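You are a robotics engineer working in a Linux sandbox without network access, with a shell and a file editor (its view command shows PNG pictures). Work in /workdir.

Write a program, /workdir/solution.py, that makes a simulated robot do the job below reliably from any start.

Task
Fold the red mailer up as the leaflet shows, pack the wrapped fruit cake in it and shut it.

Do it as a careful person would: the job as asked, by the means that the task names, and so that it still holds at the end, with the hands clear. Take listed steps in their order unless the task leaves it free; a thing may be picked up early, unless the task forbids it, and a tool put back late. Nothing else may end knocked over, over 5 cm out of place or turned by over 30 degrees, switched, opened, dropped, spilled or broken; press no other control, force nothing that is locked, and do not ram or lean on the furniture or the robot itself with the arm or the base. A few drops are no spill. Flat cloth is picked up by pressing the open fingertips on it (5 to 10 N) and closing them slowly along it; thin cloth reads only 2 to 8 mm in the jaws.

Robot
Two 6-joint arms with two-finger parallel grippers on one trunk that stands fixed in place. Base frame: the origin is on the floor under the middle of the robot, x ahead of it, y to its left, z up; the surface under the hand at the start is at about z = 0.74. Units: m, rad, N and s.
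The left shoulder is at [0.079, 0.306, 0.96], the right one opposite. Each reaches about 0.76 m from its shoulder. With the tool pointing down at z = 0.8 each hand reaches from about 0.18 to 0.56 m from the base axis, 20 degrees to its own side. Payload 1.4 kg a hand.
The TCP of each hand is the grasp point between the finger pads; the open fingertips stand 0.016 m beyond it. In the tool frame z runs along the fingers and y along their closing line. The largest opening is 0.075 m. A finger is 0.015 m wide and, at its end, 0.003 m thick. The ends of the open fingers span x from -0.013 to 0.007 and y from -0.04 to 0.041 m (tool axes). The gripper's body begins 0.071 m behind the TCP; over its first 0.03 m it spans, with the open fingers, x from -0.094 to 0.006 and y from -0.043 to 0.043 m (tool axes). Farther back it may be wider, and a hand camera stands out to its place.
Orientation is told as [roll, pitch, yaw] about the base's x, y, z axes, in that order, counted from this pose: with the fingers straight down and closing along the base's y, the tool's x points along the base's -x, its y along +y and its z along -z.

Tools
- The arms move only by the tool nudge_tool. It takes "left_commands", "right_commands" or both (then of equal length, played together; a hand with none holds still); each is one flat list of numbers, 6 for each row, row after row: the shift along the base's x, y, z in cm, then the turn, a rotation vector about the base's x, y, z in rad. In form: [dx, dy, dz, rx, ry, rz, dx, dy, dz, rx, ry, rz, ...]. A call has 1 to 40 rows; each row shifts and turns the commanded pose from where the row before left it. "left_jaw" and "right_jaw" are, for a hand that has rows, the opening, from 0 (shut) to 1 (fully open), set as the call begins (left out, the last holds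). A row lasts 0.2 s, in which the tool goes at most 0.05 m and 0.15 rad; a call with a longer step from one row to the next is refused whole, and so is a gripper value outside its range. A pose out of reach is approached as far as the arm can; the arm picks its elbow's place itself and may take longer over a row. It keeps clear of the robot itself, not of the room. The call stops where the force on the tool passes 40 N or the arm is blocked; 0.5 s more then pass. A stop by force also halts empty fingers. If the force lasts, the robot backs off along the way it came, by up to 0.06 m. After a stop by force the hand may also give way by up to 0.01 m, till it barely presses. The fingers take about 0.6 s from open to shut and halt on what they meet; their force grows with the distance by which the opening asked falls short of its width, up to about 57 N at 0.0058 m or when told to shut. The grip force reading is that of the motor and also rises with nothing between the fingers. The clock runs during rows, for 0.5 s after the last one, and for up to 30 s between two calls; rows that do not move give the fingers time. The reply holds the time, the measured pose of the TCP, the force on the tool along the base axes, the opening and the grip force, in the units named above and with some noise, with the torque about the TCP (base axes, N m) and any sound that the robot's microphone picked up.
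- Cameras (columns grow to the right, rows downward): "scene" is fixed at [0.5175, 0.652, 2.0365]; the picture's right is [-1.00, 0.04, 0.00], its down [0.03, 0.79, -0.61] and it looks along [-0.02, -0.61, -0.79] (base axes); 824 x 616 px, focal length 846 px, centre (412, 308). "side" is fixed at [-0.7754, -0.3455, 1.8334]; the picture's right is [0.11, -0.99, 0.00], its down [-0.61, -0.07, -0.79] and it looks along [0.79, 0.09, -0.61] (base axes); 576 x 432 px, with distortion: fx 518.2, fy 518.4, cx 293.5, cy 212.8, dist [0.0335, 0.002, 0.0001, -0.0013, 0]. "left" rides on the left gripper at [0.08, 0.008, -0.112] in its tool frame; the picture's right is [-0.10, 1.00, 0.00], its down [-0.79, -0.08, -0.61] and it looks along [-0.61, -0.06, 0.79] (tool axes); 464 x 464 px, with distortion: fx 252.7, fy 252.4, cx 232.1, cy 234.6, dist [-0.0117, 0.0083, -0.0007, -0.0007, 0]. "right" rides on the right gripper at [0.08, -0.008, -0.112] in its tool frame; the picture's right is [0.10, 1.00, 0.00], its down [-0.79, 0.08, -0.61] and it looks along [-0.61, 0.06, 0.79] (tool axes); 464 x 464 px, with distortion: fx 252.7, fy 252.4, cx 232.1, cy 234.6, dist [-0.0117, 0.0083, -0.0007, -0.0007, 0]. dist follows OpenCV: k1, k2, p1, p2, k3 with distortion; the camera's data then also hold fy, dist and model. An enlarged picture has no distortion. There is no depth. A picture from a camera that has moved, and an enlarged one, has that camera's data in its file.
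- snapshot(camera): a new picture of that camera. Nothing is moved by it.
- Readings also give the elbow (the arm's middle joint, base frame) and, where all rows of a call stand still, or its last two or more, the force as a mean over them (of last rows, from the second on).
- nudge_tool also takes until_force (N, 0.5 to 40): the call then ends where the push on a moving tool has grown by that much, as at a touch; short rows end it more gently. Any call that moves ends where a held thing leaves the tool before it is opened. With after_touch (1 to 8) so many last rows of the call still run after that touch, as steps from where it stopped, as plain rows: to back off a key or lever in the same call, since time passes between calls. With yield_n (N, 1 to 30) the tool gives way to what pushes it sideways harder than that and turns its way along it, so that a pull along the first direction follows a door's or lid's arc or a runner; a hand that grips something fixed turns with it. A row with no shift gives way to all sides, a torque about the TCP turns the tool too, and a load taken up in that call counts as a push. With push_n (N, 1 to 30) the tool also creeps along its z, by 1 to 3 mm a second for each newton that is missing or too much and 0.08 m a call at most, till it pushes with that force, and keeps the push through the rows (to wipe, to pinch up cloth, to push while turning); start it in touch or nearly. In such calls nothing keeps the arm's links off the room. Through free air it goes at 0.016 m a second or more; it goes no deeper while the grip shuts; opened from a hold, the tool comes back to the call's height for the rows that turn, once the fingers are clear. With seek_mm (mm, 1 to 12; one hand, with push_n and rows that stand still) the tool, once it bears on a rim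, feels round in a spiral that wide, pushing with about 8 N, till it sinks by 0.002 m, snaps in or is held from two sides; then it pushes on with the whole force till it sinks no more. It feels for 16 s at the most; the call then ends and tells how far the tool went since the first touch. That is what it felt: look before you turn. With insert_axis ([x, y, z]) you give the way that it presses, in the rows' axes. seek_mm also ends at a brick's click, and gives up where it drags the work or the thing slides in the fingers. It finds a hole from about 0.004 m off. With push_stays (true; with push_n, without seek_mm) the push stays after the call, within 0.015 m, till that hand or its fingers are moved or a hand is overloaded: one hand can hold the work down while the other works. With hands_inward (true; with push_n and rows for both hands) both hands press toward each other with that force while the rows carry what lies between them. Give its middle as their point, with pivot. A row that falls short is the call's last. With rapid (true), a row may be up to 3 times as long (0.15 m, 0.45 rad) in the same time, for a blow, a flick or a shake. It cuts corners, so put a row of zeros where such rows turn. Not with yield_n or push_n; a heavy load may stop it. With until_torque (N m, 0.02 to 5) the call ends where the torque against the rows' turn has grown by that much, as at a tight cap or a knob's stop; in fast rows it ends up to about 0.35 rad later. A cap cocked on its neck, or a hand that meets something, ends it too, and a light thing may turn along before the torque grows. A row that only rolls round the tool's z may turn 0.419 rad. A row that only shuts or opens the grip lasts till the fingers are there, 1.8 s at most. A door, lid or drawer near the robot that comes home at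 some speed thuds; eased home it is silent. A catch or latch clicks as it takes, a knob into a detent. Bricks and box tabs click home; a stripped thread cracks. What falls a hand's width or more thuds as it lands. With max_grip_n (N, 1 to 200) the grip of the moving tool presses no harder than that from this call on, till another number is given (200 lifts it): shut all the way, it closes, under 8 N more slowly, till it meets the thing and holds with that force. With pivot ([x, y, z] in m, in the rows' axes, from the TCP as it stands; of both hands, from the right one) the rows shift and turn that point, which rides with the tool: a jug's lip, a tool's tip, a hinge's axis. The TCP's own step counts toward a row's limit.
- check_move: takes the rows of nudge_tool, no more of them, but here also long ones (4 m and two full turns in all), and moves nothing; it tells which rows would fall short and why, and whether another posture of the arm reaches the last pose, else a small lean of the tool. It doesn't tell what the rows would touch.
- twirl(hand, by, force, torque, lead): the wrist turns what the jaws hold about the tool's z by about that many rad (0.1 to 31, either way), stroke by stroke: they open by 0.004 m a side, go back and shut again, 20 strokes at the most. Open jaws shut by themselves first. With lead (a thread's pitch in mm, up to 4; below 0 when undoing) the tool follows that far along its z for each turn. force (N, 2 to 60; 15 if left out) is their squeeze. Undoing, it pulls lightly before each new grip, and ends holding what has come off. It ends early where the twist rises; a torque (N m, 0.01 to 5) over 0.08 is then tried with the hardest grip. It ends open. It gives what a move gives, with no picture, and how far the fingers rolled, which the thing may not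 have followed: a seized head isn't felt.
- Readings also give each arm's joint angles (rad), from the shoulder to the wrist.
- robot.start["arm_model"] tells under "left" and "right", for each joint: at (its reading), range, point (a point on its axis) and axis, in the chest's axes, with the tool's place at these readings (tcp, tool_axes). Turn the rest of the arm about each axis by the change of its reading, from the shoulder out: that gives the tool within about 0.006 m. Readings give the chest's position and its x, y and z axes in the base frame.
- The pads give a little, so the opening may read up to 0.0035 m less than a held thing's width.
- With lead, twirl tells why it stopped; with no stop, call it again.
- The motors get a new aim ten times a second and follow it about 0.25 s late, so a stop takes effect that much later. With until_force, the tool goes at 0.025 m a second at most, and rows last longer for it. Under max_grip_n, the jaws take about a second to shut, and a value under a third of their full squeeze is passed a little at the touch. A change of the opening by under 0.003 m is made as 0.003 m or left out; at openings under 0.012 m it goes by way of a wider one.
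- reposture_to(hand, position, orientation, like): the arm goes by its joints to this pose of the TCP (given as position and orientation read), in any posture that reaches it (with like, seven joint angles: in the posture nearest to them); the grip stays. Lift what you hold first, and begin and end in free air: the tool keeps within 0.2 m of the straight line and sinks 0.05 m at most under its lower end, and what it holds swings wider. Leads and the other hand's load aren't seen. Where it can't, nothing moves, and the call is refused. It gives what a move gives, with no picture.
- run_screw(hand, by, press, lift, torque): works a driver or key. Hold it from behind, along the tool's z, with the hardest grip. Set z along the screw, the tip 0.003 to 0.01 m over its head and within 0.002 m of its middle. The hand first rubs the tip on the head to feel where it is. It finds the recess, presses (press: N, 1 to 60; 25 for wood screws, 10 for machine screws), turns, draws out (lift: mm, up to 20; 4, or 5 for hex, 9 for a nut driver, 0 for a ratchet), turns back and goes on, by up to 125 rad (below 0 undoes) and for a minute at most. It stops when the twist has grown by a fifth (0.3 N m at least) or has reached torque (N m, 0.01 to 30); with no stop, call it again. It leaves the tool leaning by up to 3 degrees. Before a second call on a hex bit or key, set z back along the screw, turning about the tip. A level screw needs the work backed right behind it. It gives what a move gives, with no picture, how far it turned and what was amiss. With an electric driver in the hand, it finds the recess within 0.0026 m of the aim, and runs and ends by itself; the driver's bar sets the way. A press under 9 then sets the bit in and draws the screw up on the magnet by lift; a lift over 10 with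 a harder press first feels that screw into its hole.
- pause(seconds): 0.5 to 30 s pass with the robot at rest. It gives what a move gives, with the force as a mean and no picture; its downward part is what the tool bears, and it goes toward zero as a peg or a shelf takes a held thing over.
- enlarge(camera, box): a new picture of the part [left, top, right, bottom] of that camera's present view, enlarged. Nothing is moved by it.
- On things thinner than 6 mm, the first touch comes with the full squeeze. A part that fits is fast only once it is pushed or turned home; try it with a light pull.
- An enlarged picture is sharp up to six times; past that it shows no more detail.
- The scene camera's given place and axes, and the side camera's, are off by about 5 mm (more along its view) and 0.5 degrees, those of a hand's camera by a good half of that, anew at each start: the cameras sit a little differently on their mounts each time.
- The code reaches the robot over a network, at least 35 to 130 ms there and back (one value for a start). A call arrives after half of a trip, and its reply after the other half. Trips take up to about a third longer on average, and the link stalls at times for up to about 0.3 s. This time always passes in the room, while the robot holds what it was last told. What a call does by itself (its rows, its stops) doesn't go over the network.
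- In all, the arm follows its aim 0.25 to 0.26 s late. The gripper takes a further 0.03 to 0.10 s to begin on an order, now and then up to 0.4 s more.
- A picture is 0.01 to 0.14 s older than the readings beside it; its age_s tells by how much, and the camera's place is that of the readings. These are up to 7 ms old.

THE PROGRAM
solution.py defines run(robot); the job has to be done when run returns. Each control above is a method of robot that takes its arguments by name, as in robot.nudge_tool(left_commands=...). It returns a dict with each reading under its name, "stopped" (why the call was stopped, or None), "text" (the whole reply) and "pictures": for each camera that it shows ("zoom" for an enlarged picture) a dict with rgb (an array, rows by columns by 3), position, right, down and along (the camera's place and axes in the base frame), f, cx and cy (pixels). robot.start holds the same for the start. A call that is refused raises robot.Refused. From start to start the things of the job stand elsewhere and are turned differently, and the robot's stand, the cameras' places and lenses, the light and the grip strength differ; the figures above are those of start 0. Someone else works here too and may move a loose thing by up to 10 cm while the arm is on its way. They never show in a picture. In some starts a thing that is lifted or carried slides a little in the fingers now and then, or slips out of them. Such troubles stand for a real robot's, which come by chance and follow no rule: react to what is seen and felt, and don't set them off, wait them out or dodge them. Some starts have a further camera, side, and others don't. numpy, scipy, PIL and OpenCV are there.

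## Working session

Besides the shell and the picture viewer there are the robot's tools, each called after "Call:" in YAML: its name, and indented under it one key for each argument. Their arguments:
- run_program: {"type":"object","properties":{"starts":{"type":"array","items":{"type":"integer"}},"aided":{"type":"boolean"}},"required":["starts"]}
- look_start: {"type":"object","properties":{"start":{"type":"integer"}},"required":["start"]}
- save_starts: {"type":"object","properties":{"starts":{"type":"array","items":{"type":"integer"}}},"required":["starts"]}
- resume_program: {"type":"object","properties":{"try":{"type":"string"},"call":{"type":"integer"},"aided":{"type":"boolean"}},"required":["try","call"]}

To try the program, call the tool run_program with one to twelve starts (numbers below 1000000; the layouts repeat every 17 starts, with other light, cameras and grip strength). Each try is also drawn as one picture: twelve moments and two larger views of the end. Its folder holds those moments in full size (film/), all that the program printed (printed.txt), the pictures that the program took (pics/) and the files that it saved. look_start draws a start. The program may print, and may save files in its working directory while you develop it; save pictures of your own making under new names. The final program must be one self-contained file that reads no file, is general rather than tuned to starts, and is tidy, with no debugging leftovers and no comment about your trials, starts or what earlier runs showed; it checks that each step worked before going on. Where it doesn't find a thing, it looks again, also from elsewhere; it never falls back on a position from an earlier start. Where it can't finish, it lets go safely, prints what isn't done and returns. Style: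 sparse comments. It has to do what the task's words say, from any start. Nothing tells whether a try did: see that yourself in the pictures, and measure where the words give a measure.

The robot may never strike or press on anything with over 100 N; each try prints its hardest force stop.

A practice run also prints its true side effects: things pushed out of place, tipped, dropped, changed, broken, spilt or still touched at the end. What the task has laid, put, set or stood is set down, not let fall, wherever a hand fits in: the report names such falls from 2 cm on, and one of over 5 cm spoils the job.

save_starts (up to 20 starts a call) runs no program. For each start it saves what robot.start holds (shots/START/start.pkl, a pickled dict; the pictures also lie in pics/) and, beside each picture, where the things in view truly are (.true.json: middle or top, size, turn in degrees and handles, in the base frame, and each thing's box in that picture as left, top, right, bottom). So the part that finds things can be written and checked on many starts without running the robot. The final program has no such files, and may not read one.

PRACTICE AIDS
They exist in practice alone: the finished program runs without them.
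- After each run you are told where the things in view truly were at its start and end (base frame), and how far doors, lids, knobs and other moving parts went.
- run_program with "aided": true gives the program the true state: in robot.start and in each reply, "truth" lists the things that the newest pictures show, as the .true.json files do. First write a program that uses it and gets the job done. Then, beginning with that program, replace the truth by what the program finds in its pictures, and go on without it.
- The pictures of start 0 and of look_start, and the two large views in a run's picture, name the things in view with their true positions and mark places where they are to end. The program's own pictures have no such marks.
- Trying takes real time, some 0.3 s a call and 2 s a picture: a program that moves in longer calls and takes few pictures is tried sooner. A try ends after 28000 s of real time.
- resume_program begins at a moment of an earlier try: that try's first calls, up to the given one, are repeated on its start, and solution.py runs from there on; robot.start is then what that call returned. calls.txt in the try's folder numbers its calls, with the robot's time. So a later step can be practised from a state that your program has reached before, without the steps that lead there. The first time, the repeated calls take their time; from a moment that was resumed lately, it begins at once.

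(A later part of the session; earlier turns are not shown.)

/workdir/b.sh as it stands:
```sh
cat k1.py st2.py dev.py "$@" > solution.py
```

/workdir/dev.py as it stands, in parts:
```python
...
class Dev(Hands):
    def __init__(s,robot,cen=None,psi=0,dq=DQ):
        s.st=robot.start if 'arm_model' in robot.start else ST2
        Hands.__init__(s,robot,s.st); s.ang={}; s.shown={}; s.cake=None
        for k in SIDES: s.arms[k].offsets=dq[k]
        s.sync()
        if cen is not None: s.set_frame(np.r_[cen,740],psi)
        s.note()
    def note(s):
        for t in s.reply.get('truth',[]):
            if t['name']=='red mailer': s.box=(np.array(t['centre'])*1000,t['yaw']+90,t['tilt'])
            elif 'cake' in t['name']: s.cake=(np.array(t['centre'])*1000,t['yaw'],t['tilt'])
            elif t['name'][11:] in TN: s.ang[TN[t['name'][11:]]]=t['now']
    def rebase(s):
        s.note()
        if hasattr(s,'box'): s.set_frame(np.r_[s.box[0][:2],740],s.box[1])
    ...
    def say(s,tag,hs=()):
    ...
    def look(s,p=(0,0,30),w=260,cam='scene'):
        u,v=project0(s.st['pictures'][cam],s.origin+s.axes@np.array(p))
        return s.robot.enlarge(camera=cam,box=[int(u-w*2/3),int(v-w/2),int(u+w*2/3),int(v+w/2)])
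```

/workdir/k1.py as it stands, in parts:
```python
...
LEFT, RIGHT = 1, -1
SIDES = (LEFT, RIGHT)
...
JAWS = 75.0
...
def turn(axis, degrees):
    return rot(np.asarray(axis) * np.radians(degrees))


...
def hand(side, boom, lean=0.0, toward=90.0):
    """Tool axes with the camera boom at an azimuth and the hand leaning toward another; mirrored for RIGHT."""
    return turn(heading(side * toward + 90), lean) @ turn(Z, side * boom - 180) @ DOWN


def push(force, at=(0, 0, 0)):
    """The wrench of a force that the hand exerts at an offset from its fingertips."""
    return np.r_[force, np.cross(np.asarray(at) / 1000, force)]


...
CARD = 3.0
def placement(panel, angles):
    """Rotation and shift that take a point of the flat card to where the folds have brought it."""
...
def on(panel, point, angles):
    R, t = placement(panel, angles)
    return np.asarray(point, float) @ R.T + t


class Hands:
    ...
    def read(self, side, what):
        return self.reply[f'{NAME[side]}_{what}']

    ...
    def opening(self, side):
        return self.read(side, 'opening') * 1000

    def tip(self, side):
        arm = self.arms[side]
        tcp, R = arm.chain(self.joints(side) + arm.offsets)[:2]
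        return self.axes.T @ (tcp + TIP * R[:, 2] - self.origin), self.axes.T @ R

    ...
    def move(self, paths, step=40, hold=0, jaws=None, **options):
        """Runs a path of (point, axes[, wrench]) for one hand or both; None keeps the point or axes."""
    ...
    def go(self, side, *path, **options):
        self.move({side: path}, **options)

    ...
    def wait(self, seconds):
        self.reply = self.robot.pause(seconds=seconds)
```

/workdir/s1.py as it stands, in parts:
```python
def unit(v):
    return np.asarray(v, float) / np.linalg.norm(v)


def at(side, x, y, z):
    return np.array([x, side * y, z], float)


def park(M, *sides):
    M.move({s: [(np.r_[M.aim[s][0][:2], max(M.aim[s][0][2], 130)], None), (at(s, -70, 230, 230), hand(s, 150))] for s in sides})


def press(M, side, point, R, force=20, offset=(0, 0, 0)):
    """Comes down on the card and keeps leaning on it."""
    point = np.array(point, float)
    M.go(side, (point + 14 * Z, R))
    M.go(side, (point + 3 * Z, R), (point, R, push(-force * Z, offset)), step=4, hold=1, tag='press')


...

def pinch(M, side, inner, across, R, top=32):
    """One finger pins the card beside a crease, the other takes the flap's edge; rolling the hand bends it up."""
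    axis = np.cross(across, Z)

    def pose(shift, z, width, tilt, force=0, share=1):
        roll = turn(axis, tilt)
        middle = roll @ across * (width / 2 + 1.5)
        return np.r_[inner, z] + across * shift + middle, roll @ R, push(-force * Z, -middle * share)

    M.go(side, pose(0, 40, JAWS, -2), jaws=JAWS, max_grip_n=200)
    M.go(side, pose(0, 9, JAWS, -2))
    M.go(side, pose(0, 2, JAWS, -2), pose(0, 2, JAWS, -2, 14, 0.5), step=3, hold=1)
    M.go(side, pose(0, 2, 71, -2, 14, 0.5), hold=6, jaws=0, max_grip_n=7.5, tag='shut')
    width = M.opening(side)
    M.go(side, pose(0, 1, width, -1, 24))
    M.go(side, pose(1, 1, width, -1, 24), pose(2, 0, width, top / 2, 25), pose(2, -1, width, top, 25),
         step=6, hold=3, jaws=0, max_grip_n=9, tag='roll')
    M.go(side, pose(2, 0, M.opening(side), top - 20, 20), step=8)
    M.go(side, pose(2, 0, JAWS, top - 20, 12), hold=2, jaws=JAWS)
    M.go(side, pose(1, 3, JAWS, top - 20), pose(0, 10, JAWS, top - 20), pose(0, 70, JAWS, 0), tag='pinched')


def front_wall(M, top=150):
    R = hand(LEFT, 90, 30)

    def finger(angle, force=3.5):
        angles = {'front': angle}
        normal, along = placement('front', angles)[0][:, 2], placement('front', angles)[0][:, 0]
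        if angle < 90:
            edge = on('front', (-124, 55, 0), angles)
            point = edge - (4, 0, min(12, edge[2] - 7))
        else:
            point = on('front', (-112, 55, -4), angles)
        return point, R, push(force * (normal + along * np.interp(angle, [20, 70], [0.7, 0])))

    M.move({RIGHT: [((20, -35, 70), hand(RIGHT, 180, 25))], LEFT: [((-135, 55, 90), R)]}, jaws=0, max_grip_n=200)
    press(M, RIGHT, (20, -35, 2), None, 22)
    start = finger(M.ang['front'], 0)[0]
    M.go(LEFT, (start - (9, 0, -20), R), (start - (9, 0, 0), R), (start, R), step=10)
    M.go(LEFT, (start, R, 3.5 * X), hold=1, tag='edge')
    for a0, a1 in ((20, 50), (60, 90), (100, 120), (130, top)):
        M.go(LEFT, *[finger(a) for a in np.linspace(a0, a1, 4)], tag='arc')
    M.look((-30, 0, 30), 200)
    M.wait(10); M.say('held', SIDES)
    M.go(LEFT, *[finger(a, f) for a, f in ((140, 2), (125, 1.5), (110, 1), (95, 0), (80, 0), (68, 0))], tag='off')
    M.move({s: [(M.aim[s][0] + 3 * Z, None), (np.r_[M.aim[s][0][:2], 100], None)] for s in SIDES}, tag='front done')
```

View /workdir/runs/028_start2/film.png

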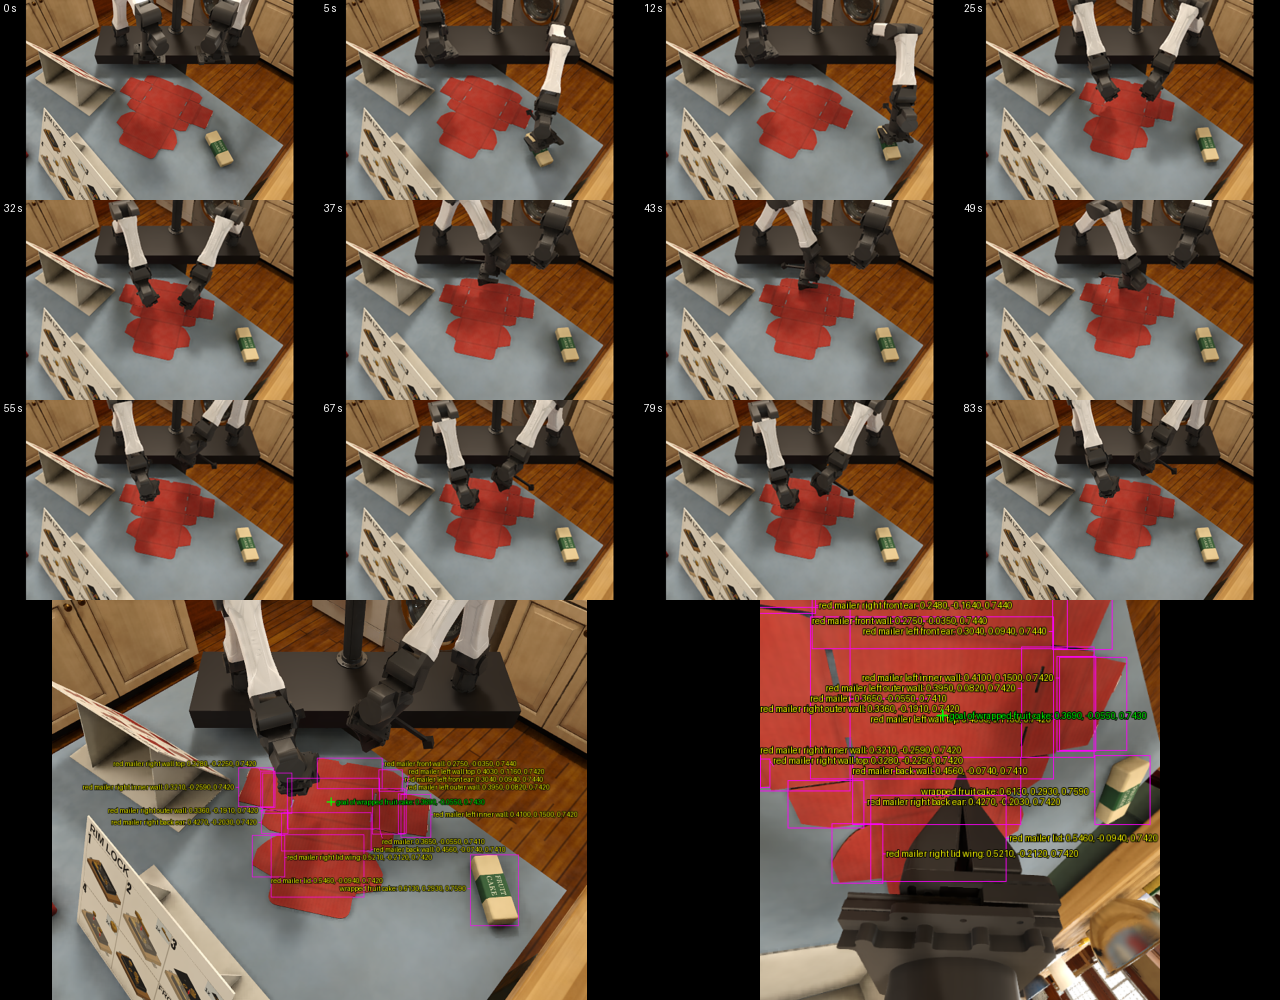

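```bash
cd /workdir && python3 - <<'EOF'
s=open('s1.py').read()
a=s.index('def pinch'); 
s=s[:a]+'''def front_wall(M, top=150):
    R = hand(LEFT, 90, 30)
    y = 55

    def finger(angle, force=3.5):
        angles = {'front': angle}
        normal, along = placement('front', angles)[0][:, 2], placement('front', angles)[0][:, 0]
        if angle < 90:
            edge = on('front', (-124, y, 0), angles)
            point = edge - (4, 0, min(12, edge[2] - 7))
        else:
            point = on('front', (-112, y, -4), angles)
        return point, R, push(force * (normal + along * np.interp(angle, [20, 70], [0.7, 0])))

    Rb = turn(Y, -12) @ R
    M.move({RIGHT: [((20, -35, 70), hand(RIGHT, 180, 25))], LEFT: [((-135, y, 90), Rb)]}, jaws=0, max_grip_n=200)
    press(M, RIGHT, (20, -35, 2), None, 24)
    press(M, LEFT, (-134, y, 3), Rb, 8)
    z = M.tip(LEFT)[0][2] + 0.4
    M.go(LEFT, ((-134, y, z), Rb, (0, 0, -2)), ((-127, y, z), Rb, (9, 0, -2)), hold=2, tag='edge')
    x = M.tip(LEFT)[0][0]

    def lift(angle):
        Q = turn(Y, angle)
        return on('front', (-124, y, 0), {'front': angle}) + (-3, 0, z), Rb, Q @ (7, 0, min(3.2, angle / 4))

    M.go(LEFT, *[lift(a) for a in (2, 6, 10, 15, 20)], tag='lift')
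    M.go(LEFT, *[lift(a) for a in (25, 30, 35, 40, 45)], tag='lift')
    M.look((-100, y, 20), 130)
    M.go(LEFT, *[lift(a) for a in (35, 25)], ((-135, y, 28), R), tag='let go')
    start = finger(M.ang['front'], 0)[0]
    M.go(LEFT, (start - (9, 0, 0), R), (start, R), step=10)
    M.go(LEFT, (start, R, 3.5 * X), hold=1, tag='edge')
    for a0, a1 in ((25, 50), (60, 90), (100, 120), (130, top)):
        M.go(LEFT, *[finger(a) for a in np.linspace(a0, a1, 4)], tag='arc')
    M.look((-30, 0, 30), 200)
    M.wait(10); M.say('held', SIDES)
    M.go(LEFT, *[finger(a, f) for a, f in ((140, 2), (125, 1.5), (110, 1), (95, 0), (80, 0), (68, 0))], tag='off')
    M.move({s: [(M.aim[s][0] + 3 * Z, None), (np.r_[M.aim[s][0][:2], 100], None)] for s in SIDES}, tag='front done')
'''
open('s1.py','w').write(s)
EOF
cat > x1.py <<'EOF'


def run(robot):
    M = Dev(robot, (375, -50), 0); M.ang['front']=20
    for k in range(1):
        M.note(); c, psi = (M.box[0] - M.origin, M.box[1]) if hasattr(M, 'box') else (np.array([0, -15, 0.]), -27)
        def where(s, f, z): return turn(Z, psi * (1 - f)) @ at(s, 0, 140, z) + np.r_[c[:2], 0] * (1 - f)
        def spot(s, f, z, P=0, drag=0):
            return where(s, f, z), turn(Z, psi * (1 - f)) @ hand(s, 150, 10), -P * Z + drag * unit(where(s, f + 0.01, z) - where(s, f, z))
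        M.move({s: [spot(s, 0, 60), spot(s, 0, 12)] for s in SIDES}, jaws=0)
        M.move({s: [spot(s, 0, 4), spot(s, 0, 2, 8)] for s in SIDES}, step=4, tag='pressed')
        M.move({s: [spot(s, f, 2, 8, 4) for f in np.linspace(0., 1, 10)] for s in SIDES}, hold=2, tag='dragged')
        M.move({s: [spot(s, 1, 2, 8), spot(s, 1, 5), spot(s, 1, 60)] for s in SIDES}, tag='up')
    M.rebase()
    front_wall(M)
EOF
sh b.sh s1.py x1.py && python3 fake.py 2 | tail -3
```

```text
held l[-16 58 30] e[5 3 -2] F[0 0 1] w60.0/0 r[19 -63 -22] e[-1 -28 -24] F[0 0 -1] w60.0/0
off l[-90 55 47] e[0 0 0] F[0 0 1] w60.0/0
front done l[-90 55 100] e[0 0 0] F[0 0 1] w60.0/0 r[20 -35 100] e[0 0 0] F[0 0 -1] w60.0/0
```

Call:
resume_program:
  try: "028_start2"
  call: 12
  aided: true

```text
start 2: the program crashed; ended at 49 s after 12 calls; force stops 0; side effects: cake box is still touched; picture: runs/029_start2/film.png
truly, at the start (base frame, m): red mailer middle [0.37, -0.065, 0.741], turned -117.0 degrees; wrapped fruit cake middle [0.632, 0.167, 0.759], turned 20.0 degrees; red mailer inside top [0.374, -0.066, 0.743], turned -117.0 degrees; red mailer left front ear middle [0.35, 0.095, 0.741], turned to -0.0 degrees (shut 90.0, open 0.0); red mailer right outer wall middle [0.306, -0.189, 0.741], turned to 0.0 degrees (shut 90.0, open 0.0); red mailer right front ear middle [0.228, -0.14, 0.741], turned to -0.0 degrees (shut 90.0, open 0.0); red mailer right wall top middle [0.29, -0.22, 0.741], turned to 0.0 degrees (shut 90.0, open 0.0); red mailer front wall middle [0.288, -0.022, 0.741], turned to 0.0 degrees (shut 90.0, open 0.0); red mailer right inner wall middle [0.275, -0.25, 0.741], turned to 0.0 degrees (shut 90.0, open 0.0); red mailer right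 back ear middle [0.391, -0.224, 0.741], turned to 0.0 degrees (shut 90.0, open 0.0); red mailer left outer wall middle [0.435, 0.06, 0.741], turned to 0.0 degrees (shut 90.0, open 0.0); red mailer left wall top middle [0.451, 0.091, 0.741], turned to 0.0 degrees (shut 90.0, open 0.0); red mailer back wall middle [0.453, -0.107, 0.741], turned to -0.0 degrees (shut 90.0, open 0.0); red mailer left inner wall middle [0.466, 0.121, 0.741], turned to 0.0 degrees (shut 90.0, open 0.0); red mailer right lid wing middle [0.48, -0.256, 0.741], turned to 0.0 degrees (shut 90.0, open 0.0); red mailer lid middle [0.534, -0.149, 0.741], turned to -0.0 degrees (shut 90.0, open 0.0)
truly, at the end (base frame, m): red mailer middle [0.375, -0.053, 0.741], turned -96.0 degrees; wrapped fruit cake middle [0.613, 0.293, 0.759], turned 5.0 degrees; red mailer inside top [0.379, -0.054, 0.743], turned -96.0 degrees; red mailer back wall middle [0.467, -0.063, 0.742], turned to 0.0 degrees (shut 90.0, open 0.0); red mailer left front ear middle [0.298, 0.088, 0.742], turned to 0.0 degrees (shut 90.0, open 0.0); red mailer front wall middle [0.282, -0.043, 0.742], turned to 0.6 degrees (shut 90.0, open 0.0); red mailer right outer wall middle [0.359, -0.192, 0.742], turned to 0.6 degrees (shut 90.0, open 0.0); red mailer right back ear middle [0.451, -0.195, 0.742], turned to 0.1 degrees (shut 90.0, open 0.0); red mailer right wall top middle [0.356, -0.227, 0.742], turned to 0.0 degrees (shut 90.0, open 0.0); red mailer left outer wall middle [0.39, 0.086, 0.742], turned to 0.2 degrees (shut 90.0, open 0.0); red mailer right front ear middle [0.269, -0.175, 0.742], turned to 0.0 degrees (shut 90.0, open 0.0); red mailer left wall top middle [0.394, 0.121, 0.742], turned to 0.4 degrees (shut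 90.0, open 0.0); red mailer right inner wall middle [0.352, -0.261, 0.743], turned to -0.0 degrees (shut 90.0, open 0.0); red mailer lid middle [0.558, -0.073, 0.742], turned to -0.0 degrees (shut 90.0, open 0.0); red mailer left inner wall middle [0.397, 0.155, 0.742], turned to -0.0 degrees (shut 90.0, open 0.0); red mailer right lid wing middle [0.546, -0.193, 0.742], turned to 0.1 degrees (shut 90.0, open 0.0)
truly, parts that move: red mailer left front ear turns from 90 (shut) to 0 (open) degrees: -0 at the start, -0 to -0 on the way, 0 at the end; red mailer right outer wall turns from 90 (shut) to 0 (open) degrees: 0 at the start, 0 to 0.6 on the way, 0.6 at the end; red mailer right front ear turns from 90 (shut) to 0 (open) degrees: -0 at the start, -0 to -0 on the way, 0 at the end; red mailer right wall top turns from 90 (shut) to 0 (open) degrees: 0 at the start, 0 to 0.1 on the way, 0 at the end; red mailer front wall turns from 90 (shut) to 0 (open) degrees: 0 at the start, 0 to 0.6 on the way, 0.6 at the end; red mailer right inner wall turns from 90 (shut) to 0 (open) degrees: 0 at the start, 0 to 0 on the way, -0 at the end; red mailer right back ear turns from 90 (shut) to 0 (open) degrees: 0 at the start, 0 to 0.1 on the way, 0.1 at the end; red mailer left outer wall turns from 90 (shut) to 0 (open) degrees: 0 at the start, 0 to 0.2 on the way, 0.2 at the end
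pressed l[30 127 1] e[-2 1 -1] F[-1 2 10] w0.0/43 r[-47 -145 1] e[-1 -2 -1] F[-1 -1 9] w0.0/43 box[-7 -8 1] -16/0
dragged l[6 137 1] e[6 -3 -1] F[6 -1 11] w0.0/43 r[0 -143 1] e[0 -3 -1] F[-2 0 4] w0.0/43 box[-1 -3 1] -6/0
up l[0 142 59] e[0 2 -1] F[1 0 -1] w0.0/43 r[-2 -142 58] e[-2 -2 -2] F[0 0 -1] w0.0/43 box[-2 -3 2] -6/0
press r[18 -42 -3] e[-2 -7 -5] F[0 0 25] w0.0/43 box[0 0 1] 0/0
press l[-138 58 1] e[-4 3 -2] F[-6 5 22] w0.0/43
edge l[-123 61 3] e[4 6 1] F[-7 0 3] w0.0/43 box[2 0 1] 0/0
lift l[-102 53 33] e[22 -2 10] F[0 0 -1] w0.0/43
lift l[-90 59 52] e[19 4 5] F[0 0 -1] w0.0/43
Traceback (most recent call last):
  File "solution.py", line 374, in run
    front_wall(M)
    ~~~~~~~~~~^^^
  File "solution.py", line 349, in front_wall
    M.look((-100, y, 20), 130)
    ~~~~~~^^^^^^^^^^^^^^^^^^^^
  File "solution.py", line 293, in look
    u,v=project0(s.st['pictures'][cam],s.origin+s.axes@np.array(p))
                 ~~~~~~~~~~~~~~~~^^^^^
KeyError: 'scene'
```

```bash
cd /workdir && sed -i "s/s.st=robot.start if 'arm_model' in robot.start else ST2/s.st=robot.start if 'scene' in robot.start.get('pictures',{}) and 'arm_model' in robot.start else ST2/" dev.py && python3 - <<'EOF'
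s=open('s1.py').read()
a=s.index('def press'); 
s=s[:a]+'''def sole(R, opening=0.0):
    """How far the lowest corner of the fingertips lies below their middle."""
    return 6 * abs(R[2, 0]) + (opening / 2 + 3) * abs(R[2, 1])


def press(M, side, x, y, R, force=22, height=CARD):
    """Comes down on the card and keeps leaning on it."""
    point = np.array([x, y, height + sole(R)])
    M.go(side, (point + 12 * Z, R))
    M.go(side, (point + 2 * Z, R), (point - force / 7 * Z, R, -force * Z), step=5, hold=1, tag='press')


def release(M, side, height=110):
    point, R, _ = M.aim[side]
    M.go(side, (point + 5 * Z, R), (point + 18 * Z, R), (np.r_[point[:2], height], R))


def pinch(M, side, edge, inward, R, top=34):
    """One finger takes a flap's edge, the other pins the card beyond the crease; rolling the hand bends the flap up."""
    axis = np.cross(Z, inward)

    def pose(finger, point, tilt, width=JAWS, outer=0.0, inner=0.0):
        roll = turn(axis, tilt)
        half = roll @ inward * (width / 2)
        return point + finger * half, roll @ R, push(-outer * Z, -half) + push(-inner * Z, half)

    def finger(which):
        point, axes = M.tip(side)
        return point + which * axes[:, 1] * np.sign(axes[:, 1] @ inward) * M.opening(side) / 2

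    point = np.r_[edge, 0] - 8 * inward
    M.go(side, pose(1, point + 40 * Z, -5), jaws=JAWS, max_grip_n=200)
    M.go(side, pose(1, point + 8 * Z, -5))
    M.go(side, pose(1, point, -5, outer=6), step=3, hold=1, tag='touch')
    point[2] = finger(-1)[2] + 0.5
    point += 12 * inward
    M.go(side, pose(1, point - 12 * inward, -5), pose(1, point, -5), step=4, hold=1, tag='slid')
    M.go(side, pose(1, point, -3, outer=2), pose(1, point, -1.5, outer=3, inner=13), step=5, hold=1, tag='pinned')
    M.go(side, M.aim[side], hold=5, jaws=0, max_grip_n=7.5, tag='shut')
    width, point = M.opening(side), finger(1)
    print(finger(-1), finger(1))
    M.go(side, pose(-1, point - Z, 0, width, inner=22), pose(-1, point - 2 * Z, top / 2, width, inner=23),
         pose(-1, point - 2 * Z, top, width - 2, inner=23), step=8, hold=2, tag='roll')
    held = M.opening(side) > 60
    M.go(side, pose(-1, point - Z, top - 20, width, inner=18), step=8)
    M.go(side, pose(-1, point - Z, top - 20, JAWS, inner=10), hold=2, jaws=JAWS)
    M.go(side, pose(-1, point + 4 * Z - 2 * inward, top - 20), pose(-1, point + 12 * Z - 5 * inward, top - 20),
         pose(-1, point + 70 * Z - 5 * inward, 0), tag='pinched')
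    return held


def front_wall(M, top=150):
    R = hand(LEFT, 90, 30)
    y = 55

    def finger(angle, force=3.5):
        angles = {'front': angle}
        normal, along = placement('front', angles)[0][:, 2], placement('front', angles)[0][:, 0]
        if angle < 90:
            edge = on('front', (-124, y, 0), angles)
            point = edge - (4, 0, min(14, edge[2] - 6))
        else:
            point = on('front', (-112, y, -4), angles)
        return point, turn(Y, np.interp(angle, [20, 60], [-12, 0])) @ R, push(force * (normal + along * np.interp(angle, [20, 70], [0.9, 0])))

    start, Rb, _ = finger(M.ang['front'], 0)
    M.move({RIGHT: [((20, -35, 70), hand(RIGHT, 180, 25))], LEFT: [((-135, y, 90), Rb)]}, jaws=0, max_grip_n=200)
    press(M, RIGHT, 20, -35, hand(RIGHT, 180, 25))
    M.go(LEFT, (start - (9, 0, -20), Rb))
    M.go(LEFT, (start - (9, 0, 0), Rb), (start, Rb, 4.5 * X), step=8, hold=1, tag='edge')
    for a0, a1 in ((20, 50), (60, 90), (100, 120), (130, top)):
        M.go(LEFT, *[finger(a) for a in np.linspace(a0, a1, 4)], tag='arc')
    M.look((-30, 0, 30), 200)
    M.wait(10); M.say('held', SIDES)
    M.go(LEFT, *[finger(a, f) for a, f in ((140, 2), (125, 1.5), (110, 1), (95, 0), (80, 0), (68, 0))], tag='off')
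    M.move({s: [(M.aim[s][0] + 5 * Z, None), (np.r_[M.aim[s][0][:2], 100], None)] for s in SIDES}, tag='front done')
'''
open('s1.py','w').write(s)
EOF
cat > x1.py <<'EOF'


def run(robot):
    M = Dev(robot, (375, -50), 0); M.ang['front']=20
    M.rebase(); park(M, LEFT)
    if pinch(M, RIGHT, (-124, -28), X, hand(RIGHT, 90)):
        M.rebase()
        front_wall(M)
EOF
sed -i 's/0.06 if/0.065 if/' fake.py; sh b.sh s1.py x1.py && python3 fake.py 2 | head -12; cut -c1-20 runs/029_start2/calls.txt | tail -13 | tr '\n' ';'
```

```text
touch r[-95 -27 1] e[0 1 -2] F[0 0 -1] w75.0/0 fr=20
slid r[-83 -28 1] e[0 0 0] F[0 0 -1] w75.0/0
pinned r[-93 -25 -9] e[-11 3 -8] F[0 0 -1] w75.0/0
shut r[-93 -25 -9] e[-11 3 -8] F[0 0 -1] w65.0/0
[-125.93050756  -24.56295201   -7.79990205] [-60.95329895 -24.65787354  -9.51843396]
roll r[-67 -15 -20] e[20 10 -26] F[0 0 -1] w65.0/0
pinched r[-103 -25 60] e[0 0 0] F[0 0 -1] w75.0/0
press r[20 -61 -21] e[0 -26 -23] F[0 0 -1] w65.0/0
edge l[-110 54 12] e[14 -1 5] F[0 0 1] w65.0/0
arc l[-94 52 38] e[13 -3 4] F[0 0 1] w65.0/0
arc l[-54 54 54] e[13 -1 2] F[0 0 1] w65.0/0
arc l[-31 57 48] e[10 2 0] F[0 0 1] w65.0/0
12 27.0 s nudge_tool;13 28.4 s nudge_tool;14 30.0 s nudge_tool;15 33.0 s nudge_tool;16 34.6 s nudge_tool;17 37.3 s nudge_tool;18 38.3 s nudge_tool;19 40.7 s nudge_tool;20 41.7 s nudge_tool;21 43.5 s nudge_tool;22 45.3 s nudge_tool;23 47.0 s nudge_tool;24 48.6 s nudge_tool;
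```

Call:
resume_program:
  try: "029_start2"
  call: 16
  aided: true

```text
start 2: the program ran to its end; ended at 60 s after 11 calls; force stops 0; side effects: none; picture: runs/030_start2/film.png
truly, at the start (base frame, m): red mailer middle [0.37, -0.065, 0.741], turned -117.0 degrees; wrapped fruit cake middle [0.632, 0.167, 0.759], turned 20.0 degrees; red mailer inside top [0.374, -0.066, 0.743], turned -117.0 degrees; red mailer left front ear middle [0.35, 0.095, 0.741], turned to -0.0 degrees (shut 90.0, open 0.0); red mailer right outer wall middle [0.306, -0.189, 0.741], turned to 0.0 degrees (shut 90.0, open 0.0); red mailer right front ear middle [0.228, -0.14, 0.741], turned to -0.0 degrees (shut 90.0, open 0.0); red mailer right wall top middle [0.29, -0.22, 0.741], turned to 0.0 degrees (shut 90.0, open 0.0); red mailer front wall middle [0.288, -0.022, 0.741], turned to 0.0 degrees (shut 90.0, open 0.0); red mailer right inner wall middle [0.275, -0.25, 0.741], turned to 0.0 degrees (shut 90.0, open 0.0); red mailer right back ear middle [0.391, -0.224, 0.741], turned to 0.0 degrees (shut 90.0, open 0.0); red mailer left outer wall middle [0.435, 0.06, 0.741], turned to 0.0 degrees (shut 90.0, open 0.0); red mailer left wall top middle [0.451, 0.091, 0.741], turned to 0.0 degrees (shut 90.0, open 0.0); red mailer back wall middle [0.453, -0.107, 0.741], turned to -0.0 degrees (shut 90.0, open 0.0); red mailer left inner wall middle [0.466, 0.121, 0.741], turned to 0.0 degrees (shut 90.0, open 0.0); red mailer right lid wing middle [0.48, -0.256, 0.741], turned to 0.0 degrees (shut 90.0, open 0.0); red mailer lid middle [0.534, -0.149, 0.741], turned to -0.0 degrees (shut 90.0, open 0.0)
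truly, at the end (base frame, m): red mailer middle [0.365, -0.051, 0.742], turned -96.0 degrees; wrapped fruit cake middle [0.613, 0.293, 0.759], turned 5.0 degrees; red mailer inside top [0.369, -0.051, 0.743], turned -96.0 degrees; red mailer front wall middle [0.273, -0.041, 0.742], turned to 0.2 degrees (shut 90.0, open 0.0); red mailer right front ear middle [0.259, -0.172, 0.742], turned to 0.0 degrees (shut 90.0, open 0.0); red mailer right outer wall middle [0.35, -0.19, 0.742], turned to 0.1 degrees (shut 90.0, open 0.0); red mailer left front ear middle [0.289, 0.091, 0.742], turned to 0.0 degrees (shut 90.0, open 0.0); red mailer right wall top middle [0.346, -0.225, 0.742], turned to 0.1 degrees (shut 90.0, open 0.0); red mailer back wall middle [0.458, -0.061, 0.742], turned to -0.0 degrees (shut 90.0, open 0.0); red mailer left outer wall middle [0.381, 0.088, 0.742], turned to 0.0 degrees (shut 90.0, open 0.0); red mailer right inner wall middle [0.342, -0.259, 0.742], turned to -0.0 degrees (shut 90.0, open 0.0); red mailer right back ear middle [0.442, -0.193, 0.742], turned to 0.0 degrees (shut 90.0, open 0.0); red mailer left wall top middle [0.384, 0.123, 0.742], turned to 0.4 degrees (shut 90.0, open 0.0); red mailer left inner wall middle [0.388, 0.157, 0.742], turned to -0.0 degrees (shut 90.0, open 0.0); red mailer left back ear middle [0.471, 0.071, 0.742], turned to 0.0 degrees (shut 90.0, open 0.0); red mailer lid middle [0.548, -0.071, 0.742], turned to 0.0 degrees (shut 90.0, open 0.0)
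truly, parts that move: red mailer left front ear turns from 90 (shut) to 0 (open) degrees: -0 at the start, -0 to -0 on the way, 0 at the end; red mailer right outer wall turns from 90 (shut) to 0 (open) degrees: 0 at the start, 0 to 0.1 on the way, 0.1 at the end; red mailer right front ear turns from 90 (shut) to 0 (open) degrees: -0 at the start, -0 to -0 on the way, 0 at the end; red mailer right wall top turns from 90 (shut) to 0 (open) degrees: 0 at the start, 0 to 0.1 on the way, 0.1 at the end; red mailer front wall turns from 90 (shut) to 0 (open) degrees: 0 at the start, 0 to 0.2 on the way, 0.2 at the end; red mailer right inner wall turns from 90 (shut) to 0 (open) degrees: 0 at the start, 0 to 0 on the way, -0 at the end; red mailer right back ear turns from 90 (shut) to 0 (open) degrees: 0 at the start, 0 to 0 on the way, 0 at the end; red mailer left outer wall turns from 90 (shut) to 0 (open) degrees: 0 at the start, 0 to 0.1 on the way, 0 at the end
touch r[-94 -25 4] e[0 3 1] F[1 0 1] w74.7/0 box[0 0 2] 0/0
slid r[-82 -26 7] e[1 2 2] F[0 -1 0] w74.7/0
pinned r[-84 -25 1] e[-1 3 -2] F[2 0 12] w74.4/0
shut r[-86 -24 1] e[-3 4 -2] F[1 0 13] w54.4/5
[-112.87477753  -24.3450034     0.67135068] [-58.47495183 -24.2346087    0.58902803]
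roll r[-66 -23 -1] e[14 1 -14] F[1 -2 10] w0.0/10 box[-5 1 1] 0/0
pinched r[-101 -24 71] e[0 0 1] F[0 1 -1] w75.0/0 box[-8 1 2] 0/0
```

```bash
cd /workdir && python3 - <<'EOF'
s=open('s1.py').read()
s=s.replace("""    M.go(side, pose(1, point, -5, outer=6), step=3, hold=1, tag='touch')
    point[2] = finger(-1)[2] + 0.5
    point += 12 * inward
    M.go(side, pose(1, point - 12 * inward, -5), pose(1, point, -5), step=4, hold=1, tag='slid')
    M.go(side, pose(1, point, -3, outer=2), pose(1, point, -1.5, outer=3, inner=13), step=5, hold=1, tag='pinned')
""","""    M.go(side, pose(1, point - 2.5 * Z, -5, outer=6), step=3, hold=2, tag='touch')
    point[2] = finger(-1)[2] + 0.15 * (M.read(side, 'ft_force')[2] - 4)
    M.go(side, pose(1, point, -5, outer=3), pose(1, point + 19 * inward, -5, outer=3), step=4, hold=1, tag='slid')
    point += inward * ((finger(-1) - point) @ inward)
    print(finger(-1), finger(1))
    M.go(side, pose(1, point, -3, outer=3), pose(1, point - 0.5 * Z, -1, outer=4, inner=14), step=5, hold=1, tag='pinned')
""")
open('s1.py','w').write(s)
EOF
sh b.sh s1.py x1.py && python3 fake.py 2 | head -1
```

```text
touch r[-95 -27 -2] e[0 1 -2] F[0 0 -1] w75.0/0 fr=20
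```

Call:
resume_program:
  try: "029_start2"
  call: 16
  aided: true

```text
start 2: the program ran to its end; ended at 60 s after 11 calls; force stops 0; side effects: none; picture: runs/031_start2/film.png
truly, at the start (base frame, m): red mailer middle [0.37, -0.065, 0.741], turned -117.0 degrees; wrapped fruit cake middle [0.632, 0.167, 0.759], turned 20.0 degrees; red mailer inside top [0.374, -0.066, 0.743], turned -117.0 degrees; red mailer left front ear middle [0.35, 0.095, 0.741], turned to -0.0 degrees (shut 90.0, open 0.0); red mailer right outer wall middle [0.306, -0.189, 0.741], turned to 0.0 degrees (shut 90.0, open 0.0); red mailer right front ear middle [0.228, -0.14, 0.741], turned to -0.0 degrees (shut 90.0, open 0.0); red mailer right wall top middle [0.29, -0.22, 0.741], turned to 0.0 degrees (shut 90.0, open 0.0); red mailer front wall middle [0.288, -0.022, 0.741], turned to 0.0 degrees (shut 90.0, open 0.0); red mailer right inner wall middle [0.275, -0.25, 0.741], turned to 0.0 degrees (shut 90.0, open 0.0); red mailer right back ear middle [0.391, -0.224, 0.741], turned to 0.0 degrees (shut 90.0, open 0.0); red mailer left outer wall middle [0.435, 0.06, 0.741], turned to 0.0 degrees (shut 90.0, open 0.0); red mailer left wall top middle [0.451, 0.091, 0.741], turned to 0.0 degrees (shut 90.0, open 0.0); red mailer back wall middle [0.453, -0.107, 0.741], turned to -0.0 degrees (shut 90.0, open 0.0); red mailer left inner wall middle [0.466, 0.121, 0.741], turned to 0.0 degrees (shut 90.0, open 0.0); red mailer right lid wing middle [0.48, -0.256, 0.741], turned to 0.0 degrees (shut 90.0, open 0.0); red mailer lid middle [0.534, -0.149, 0.741], turned to -0.0 degrees (shut 90.0, open 0.0)
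truly, at the end (base frame, m): red mailer middle [0.377, -0.054, 0.742], turned -96.0 degrees; wrapped fruit cake middle [0.613, 0.293, 0.759], turned 5.0 degrees; red mailer inside top [0.381, -0.055, 0.743], turned -96.0 degrees; red mailer front wall middle [0.285, -0.045, 0.742], turned to 0.3 degrees (shut 90.0, open 0.0); red mailer right front ear middle [0.272, -0.176, 0.742], turned to 0.0 degrees (shut 90.0, open 0.0); red mailer right outer wall middle [0.362, -0.194, 0.742], turned to 0.0 degrees (shut 90.0, open 0.0); red mailer left front ear middle [0.3, 0.087, 0.742], turned to 0.1 degrees (shut 90.0, open 0.0); red mailer right wall top middle [0.359, -0.228, 0.742], turned to 0.0 degrees (shut 90.0, open 0.0); red mailer back wall middle [0.47, -0.064, 0.742], turned to -0.0 degrees (shut 90.0, open 0.0); red mailer left outer wall middle [0.392, 0.085, 0.742], turned to 0.0 degrees (shut 90.0, open 0.0); red mailer right inner wall middle [0.355, -0.262, 0.742], turned to -0.0 degrees (shut 90.0, open 0.0); red mailer right back ear middle [0.454, -0.196, 0.742], turned to 0.0 degrees (shut 90.0, open 0.0); red mailer left wall top middle [0.395, 0.119, 0.742], turned to 0.3 degrees (shut 90.0, open 0.0); red mailer left back ear middle [0.482, 0.068, 0.742], turned to 0.0 degrees (shut 90.0, open 0.0); red mailer left inner wall middle [0.399, 0.154, 0.742], turned to -0.0 degrees (shut 90.0, open 0.0); red mailer lid middle [0.561, -0.074, 0.741], turned to 0.0 degrees (shut 90.0, open 0.0)
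truly, parts that move: red mailer left front ear turns from 90 (shut) to 0 (open) degrees: -0 at the start, -0 to 0.1 on the way, 0.1 at the end; red mailer right outer wall turns from 90 (shut) to 0 (open) degrees: 0 at the start, 0 to 0.8 on the way, 0 at the end; red mailer right front ear turns from 90 (shut) to 0 (open) degrees: -0 at the start, -0 to -0 on the way, 0 at the end; red mailer right wall top turns from 90 (shut) to 0 (open) degrees: 0 at the start, 0 to 0.1 on the way, 0 at the end; red mailer front wall turns from 90 (shut) to 0 (open) degrees: 0 at the start, 0 to 0.3 on the way, 0.3 at the end; red mailer right inner wall turns from 90 (shut) to 0 (open) degrees: 0 at the start, 0 to 0 on the way, -0 at the end; red mailer right back ear turns from 90 (shut) to 0 (open) degrees: 0 at the start, 0 to 0 on the way, 0 at the end; red mailer left outer wall turns from 90 (shut) to 0 (open) degrees: 0 at the start, 0 to 0 on the way, 0 at the end
touch r[-95 -25 2] e[0 3 1] F[0 0 4] w74.7/0 box[0 0 2] 0/0
slid r[-76 -26 3] e[0 2 1] F[0 -1 1] w74.7/0 box[11 0 2] 1/0
[-1.12992114e+02 -2.56911521e+01 -3.97486241e-03] [-38.55897966 -26.28823032   6.27631037]
pinned r[-77 -26 -1] e[-1 2 0] F[-2 1 17] w74.6/0 box[12 0 1] 1/0
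shut r[-76 -26 -1] e[-1 2 0] F[-2 2 17] w73.4/10 box[11 0 1] 1/0
[-112.96256989  -26.28979024   -1.47560345] [-39.57209277 -26.66908504  -0.35578039]
roll r[-59 -27 7] e[10 0 -11] F[1 -1 11] w30.6/0 box[8 2 1] 0/0
pinched r[-82 -27 71] e[0 0 2] F[0 2 0] w74.6/0 box[4 -1 2] 0/0
```

```bash
cd /workdir && python3 - <<'EOF'
s=open('s1.py').read()
s=s.replace("def pinch(M, side, edge, inward, R, top=34):","def pinch(M, side, edge, inward, R, top=34, grip=10):")
s=s.replace("    print(finger(-1), finger(1))\n","")
s=s.replace("point + 19 * inward","point + 12 * inward").replace(", tag='touch'","").replace(", tag='slid'","").replace(", tag='pinned'","")
s=s.replace("""    M.go(side, pose(-1, point - Z, 0, width, inner=22), pose(-1, point - 2 * Z, top / 2, width, inner=23),
         pose(-1, point - 2 * Z, top, width - 2, inner=23), step=8, hold=2, tag='roll')
""","""    M.go(side, pose(-1, point - Z, -1, width, outer=2, inner=22), hold=1, jaws=0, max_grip_n=grip, tag='load')
    for t in (3, 7, 11, 15, 20, 27, top):
        M.go(side, pose(-1, point - 2 * Z, t, width, inner=24), step=6, tag='roll %d' % t)
        if M.opening(side) < 60: break
""")
open('s1.py','w').write(s)
EOF
cat > x1.py <<'EOF'


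def run(robot):
    M = Dev(robot, (375, -50), 0); M.ang['front']=20
    M.rebase(); park(M, LEFT)
    for g in (9, 12, 16):
        print(g)
        ok = pinch(M, RIGHT, (-124, -28), X, hand(RIGHT, 90), grip=g)
        M.rebase()
        if ok: front_wall(M); break
EOF
sh b.sh s1.py x1.py && python3 fake.py 2 | tail -1
```

```text
front done l[-90 55 100] e[0 0 0] F[0 0 1] w65.0/0 r[20 -35 100] e[0 0 0] F[0 0 -1] w65.0/0
```

Call:
resume_program:
  try: "029_start2"
  call: 16
  aided: true

```text
start 2: the program ran to its end; ended at 107 s after 37 calls; force stops 0; side effects: none; picture: runs/032_start2/film.png
truly, at the start (base frame, m): red mailer middle [0.37, -0.065, 0.741], turned -117.0 degrees; wrapped fruit cake middle [0.632, 0.167, 0.759], turned 20.0 degrees; red mailer inside top [0.374, -0.066, 0.743], turned -117.0 degrees; red mailer left front ear middle [0.35, 0.095, 0.741], turned to -0.0 degrees (shut 90.0, open 0.0); red mailer right outer wall middle [0.306, -0.189, 0.741], turned to 0.0 degrees (shut 90.0, open 0.0); red mailer right front ear middle [0.228, -0.14, 0.741], turned to -0.0 degrees (shut 90.0, open 0.0); red mailer right wall top middle [0.29, -0.22, 0.741], turned to 0.0 degrees (shut 90.0, open 0.0); red mailer front wall middle [0.288, -0.022, 0.741], turned to 0.0 degrees (shut 90.0, open 0.0); red mailer right inner wall middle [0.275, -0.25, 0.741], turned to 0.0 degrees (shut 90.0, open 0.0); red mailer right back ear middle [0.391, -0.224, 0.741], turned to 0.0 degrees (shut 90.0, open 0.0); red mailer left outer wall middle [0.435, 0.06, 0.741], turned to 0.0 degrees (shut 90.0, open 0.0); red mailer left wall top middle [0.451, 0.091, 0.741], turned to 0.0 degrees (shut 90.0, open 0.0); red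 mailer back wall middle [0.453, -0.107, 0.741], turned to -0.0 degrees (shut 90.0, open 0.0); red mailer left inner wall middle [0.466, 0.121, 0.741], turned to 0.0 degrees (shut 90.0, open 0.0); red mailer right lid wing middle [0.48, -0.256, 0.741], turned to 0.0 degrees (shut 90.0, open 0.0); red mailer lid middle [0.534, -0.149, 0.741], turned to -0.0 degrees (shut 90.0, open 0.0)
truly, at the end (base frame, m): red mailer middle [0.363, -0.051, 0.742], turned -96.0 degrees; wrapped fruit cake middle [0.613, 0.293, 0.759], turned 5.0 degrees; red mailer inside top [0.367, -0.051, 0.743], turned -96.0 degrees; red mailer front wall middle [0.27, -0.041, 0.742], turned to 0.9 degrees (shut 90.0, open 0.0); red mailer right front ear middle [0.258, -0.173, 0.742], turned to 0.0 degrees (shut 90.0, open 0.0); red mailer right outer wall middle [0.348, -0.19, 0.742], turned to 0.2 degrees (shut 90.0, open 0.0); red mailer left front ear middle [0.285, 0.09, 0.742], turned to 0.2 degrees (shut 90.0, open 0.0); red mailer right wall top middle [0.345, -0.225, 0.742], turned to -0.0 degrees (shut 90.0, open 0.0); red mailer back wall middle [0.455, -0.06, 0.742], turned to -0.0 degrees (shut 90.0, open 0.0); red mailer left outer wall middle [0.377, 0.088, 0.742], turned to 0.0 degrees (shut 90.0, open 0.0); red mailer right inner wall middle [0.341, -0.259, 0.742], turned to -0.1 degrees (shut 90.0, open 0.0); red mailer right back ear middle [0.44, -0.192, 0.742], turned to 0.0 degrees (shut 90.0, open 0.0); red mailer left wall top middle [0.381, 0.123, 0.742], turned to 0.1 degrees (shut 90.0, open 0.0); red mailer left back ear middle [0.467, 0.071, 0.742], turned to 0.1 degrees (shut 90.0, open 0.0); red mailer left inner wall middle [0.384, 0.157, 0.742], turned to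 -0.0 degrees (shut 90.0, open 0.0); red mailer lid middle [0.546, -0.07, 0.742], turned to 0.0 degrees (shut 90.0, open 0.0)
truly, parts that move: red mailer left front ear turns from 90 (shut) to 0 (open) degrees: -0 at the start, -0 to 0.2 on the way, 0.2 at the end; red mailer right outer wall turns from 90 (shut) to 0 (open) degrees: 0 at the start, 0 to 0.8 on the way, 0.2 at the end; red mailer right front ear turns from 90 (shut) to 0 (open) degrees: -0 at the start, -0 to -0 on the way, 0 at the end; red mailer right wall top turns from 90 (shut) to 0 (open) degrees: 0 at the start, 0 to 0.1 on the way, -0 at the end; red mailer front wall turns from 90 (shut) to 0 (open) degrees: 0 at the start, 0 to 4.4 on the way, 0.9 at the end; red mailer right inner wall turns from 90 (shut) to 0 (open) degrees: 0 at the start, -0.1 to 0 on the way, -0.1 at the end; red mailer right back ear turns from 90 (shut) to 0 (open) degrees: 0 at the start, 0 to 0 on the way, 0 at the end; red mailer left outer wall turns from 90 (shut) to 0 (open) degrees: 0 at the start, 0 to 0.1 on the way, 0 at the end
9
shut r[-83 -25 -1] e[-1 3 0] F[-2 1 18] w73.6/11 box[5 0 1] 1/0
load r[-84 -25 -2] e[-1 0 0] F[-1 1 25] w73.6/12
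roll 3 r[-83 -26 0] e[0 -1 0] F[0 2 25] w73.4/11 fr=4
roll 7 r[-76 -25 2] e[6 1 -1] F[2 1 22] w53.0/0 box[3 0 1] 0/0 fr=1
pinched r[-88 -25 70] e[1 0 0] F[1 1 0] w74.9/0 box[-4 1 2] 0/0
12
shut r[-84 -25 -1] e[-1 3 0] F[-2 0 18] w73.3/9 box[5 1 1] 0/0
load r[-85 -24 -2] e[-1 1 0] F[0 0 24] w73.3/9
roll 3 r[-84 -26 0] e[0 -1 1] F[-2 1 26] w73.1/8 fr=4
roll 7 r[-80 -25 2] e[3 0 0] F[1 1 23] w62.1/0 box[4 0 1] 0/0 fr=0
roll 11 r[-74 -24 3] e[9 1 -2] F[5 -1 17] w44.8/0 box[1 0 1] 0/0
pinched r[-88 -23 70] e[1 2 1] F[1 1 0] w75.0/0 box[-5 -1 2] 0/0
16
shut r[-82 -26 -1] e[-1 2 0] F[-2 1 18] w73.8/11 box[6 1 1] 0/0
load r[-84 -27 -2] e[-1 0 0] F[-1 0 26] w73.8/11
roll 3 r[-78 -27 0] e[4 0 0] F[2 1 24] w57.3/1 box[5 1 1] 0/0
pinched r[-87 -24 71] e[0 2 1] F[1 0 1] w74.6/0 box[-1 1 2] 0/0
```

```bash
cd /workdir && for i in 018 019 020 021 022 023 024; do echo == $i; grep -E "^(shut|roll|grip|close|tilt|lift|load)" runs/${i}_start2/printed.txt | head -5 | cut -c1-150; done
```

```text
== 018
== 019
== 020
== 021
shut r[-93 -25 0] e[-3.4 -0.2 -1.9] a[0 1 0] F[-1 0 10] w64.3/6  box[1 0 2] 0/0 fW=1 
load r[-95 -26 0] e[-7.9 -1.0 -2.9] a[0 2 -1] F[-2 2 21] w60.6/8  box[1 0 2] 0/0 fW=3 
== 022
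shut r[-94 -25 -2] e[-0.3 -0.4 -1.3] a[0 0 0] F[0 1 16] w68.6/10  box[-1 0 1] 0/0 
roll r[-79 -29 12] e[7.6 -3.9 -9.9] a[0 -2 2] F[2 1 17] w45.0/0  box[1 0 2] 0/0 fW=13 
shut r[-96 -25 -1] e[-2.3 -0.5 -1.2] a[0 0 0] F[-1 0 18] w60.2/13  box[-1 0 2] 0/0 fW=13 
roll r[-84 -30 16] e[-0.3 -5.1 -2.9] a[-1 0 1] F[-1 0 18] w57.6/9  box[-1 0 1] 0/0 fW=56 
shut r[-96 -26 3] e[0.0 0.0 0.0] a[0 0 0] F[-3 2 22] w57.1/4 stopped in row 5 (right hand): the force on the tool passed its limit  box[-2 1 2] 0/0 fW
== 023
shut r[-92 -26 -2] e[-2.1 -0.7 -2.2] a[0 0 0] F[-1 2 23] w69.6/11  box[0 1 1] 0/0 
roll r[-84 -28 13] e[4.0 -3.1 -2.9] a[0 -1 1] F[1 2 25] w67.4/7  box[0 1 1] 0/0 fW=33 
lift r[-89 -25 27] e[-0.1 0.0 -1.1] a[0 0 0] F[1 2 -1] w75.0/0  box[0 1 2] 0/0 fW=12 
shut r[-91 -26 0] e[0.0 0.0 0.0] a[0 0 0] F[-3 3 28] w69.0/1 stopped in row 3 (right hand): the force on the tool passed its limit  box[-1 0 2] 0/0 fW
roll r[-79 -30 21] e[2.1 -4.9 -3.4] a[0 0 1] F[3 2 24] w69.6/0  box[-1 0 1] 0/0 fW=12 
== 024
shut r[-93 -25 -1] e[-1.6 -0.0 -1.8] a[0 0 0] F[-1 0 12] w68.6/8  box[-1 0 1] 0/0 
load r[-93 -25 -2] e[-3.2 -0.4 -2.0] a[0 1 0] F[-2 0 22] w68.6/9  box[-1 0 1] 0/0 fW=1 
roll r[-85 -28 14] e[1.8 -3.1 -2.9] a[0 -1 1] F[0 1 23] w65.3/6  box[-1 0 1] 0/0 fW=35 
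lift r[-89 -24 29] e[-1.2 0.6 -1.0] a[0 0 0] F[0 0 0] w75.0/0  box[0 1 2] 0/0 fW=12 
shut r[-93 -24 1] e[-1.8 1.4 -2.0] a[0 0 0] F[0 2 12] w67.0/6  box[-1 0 1] 0/0 fW=12 
```

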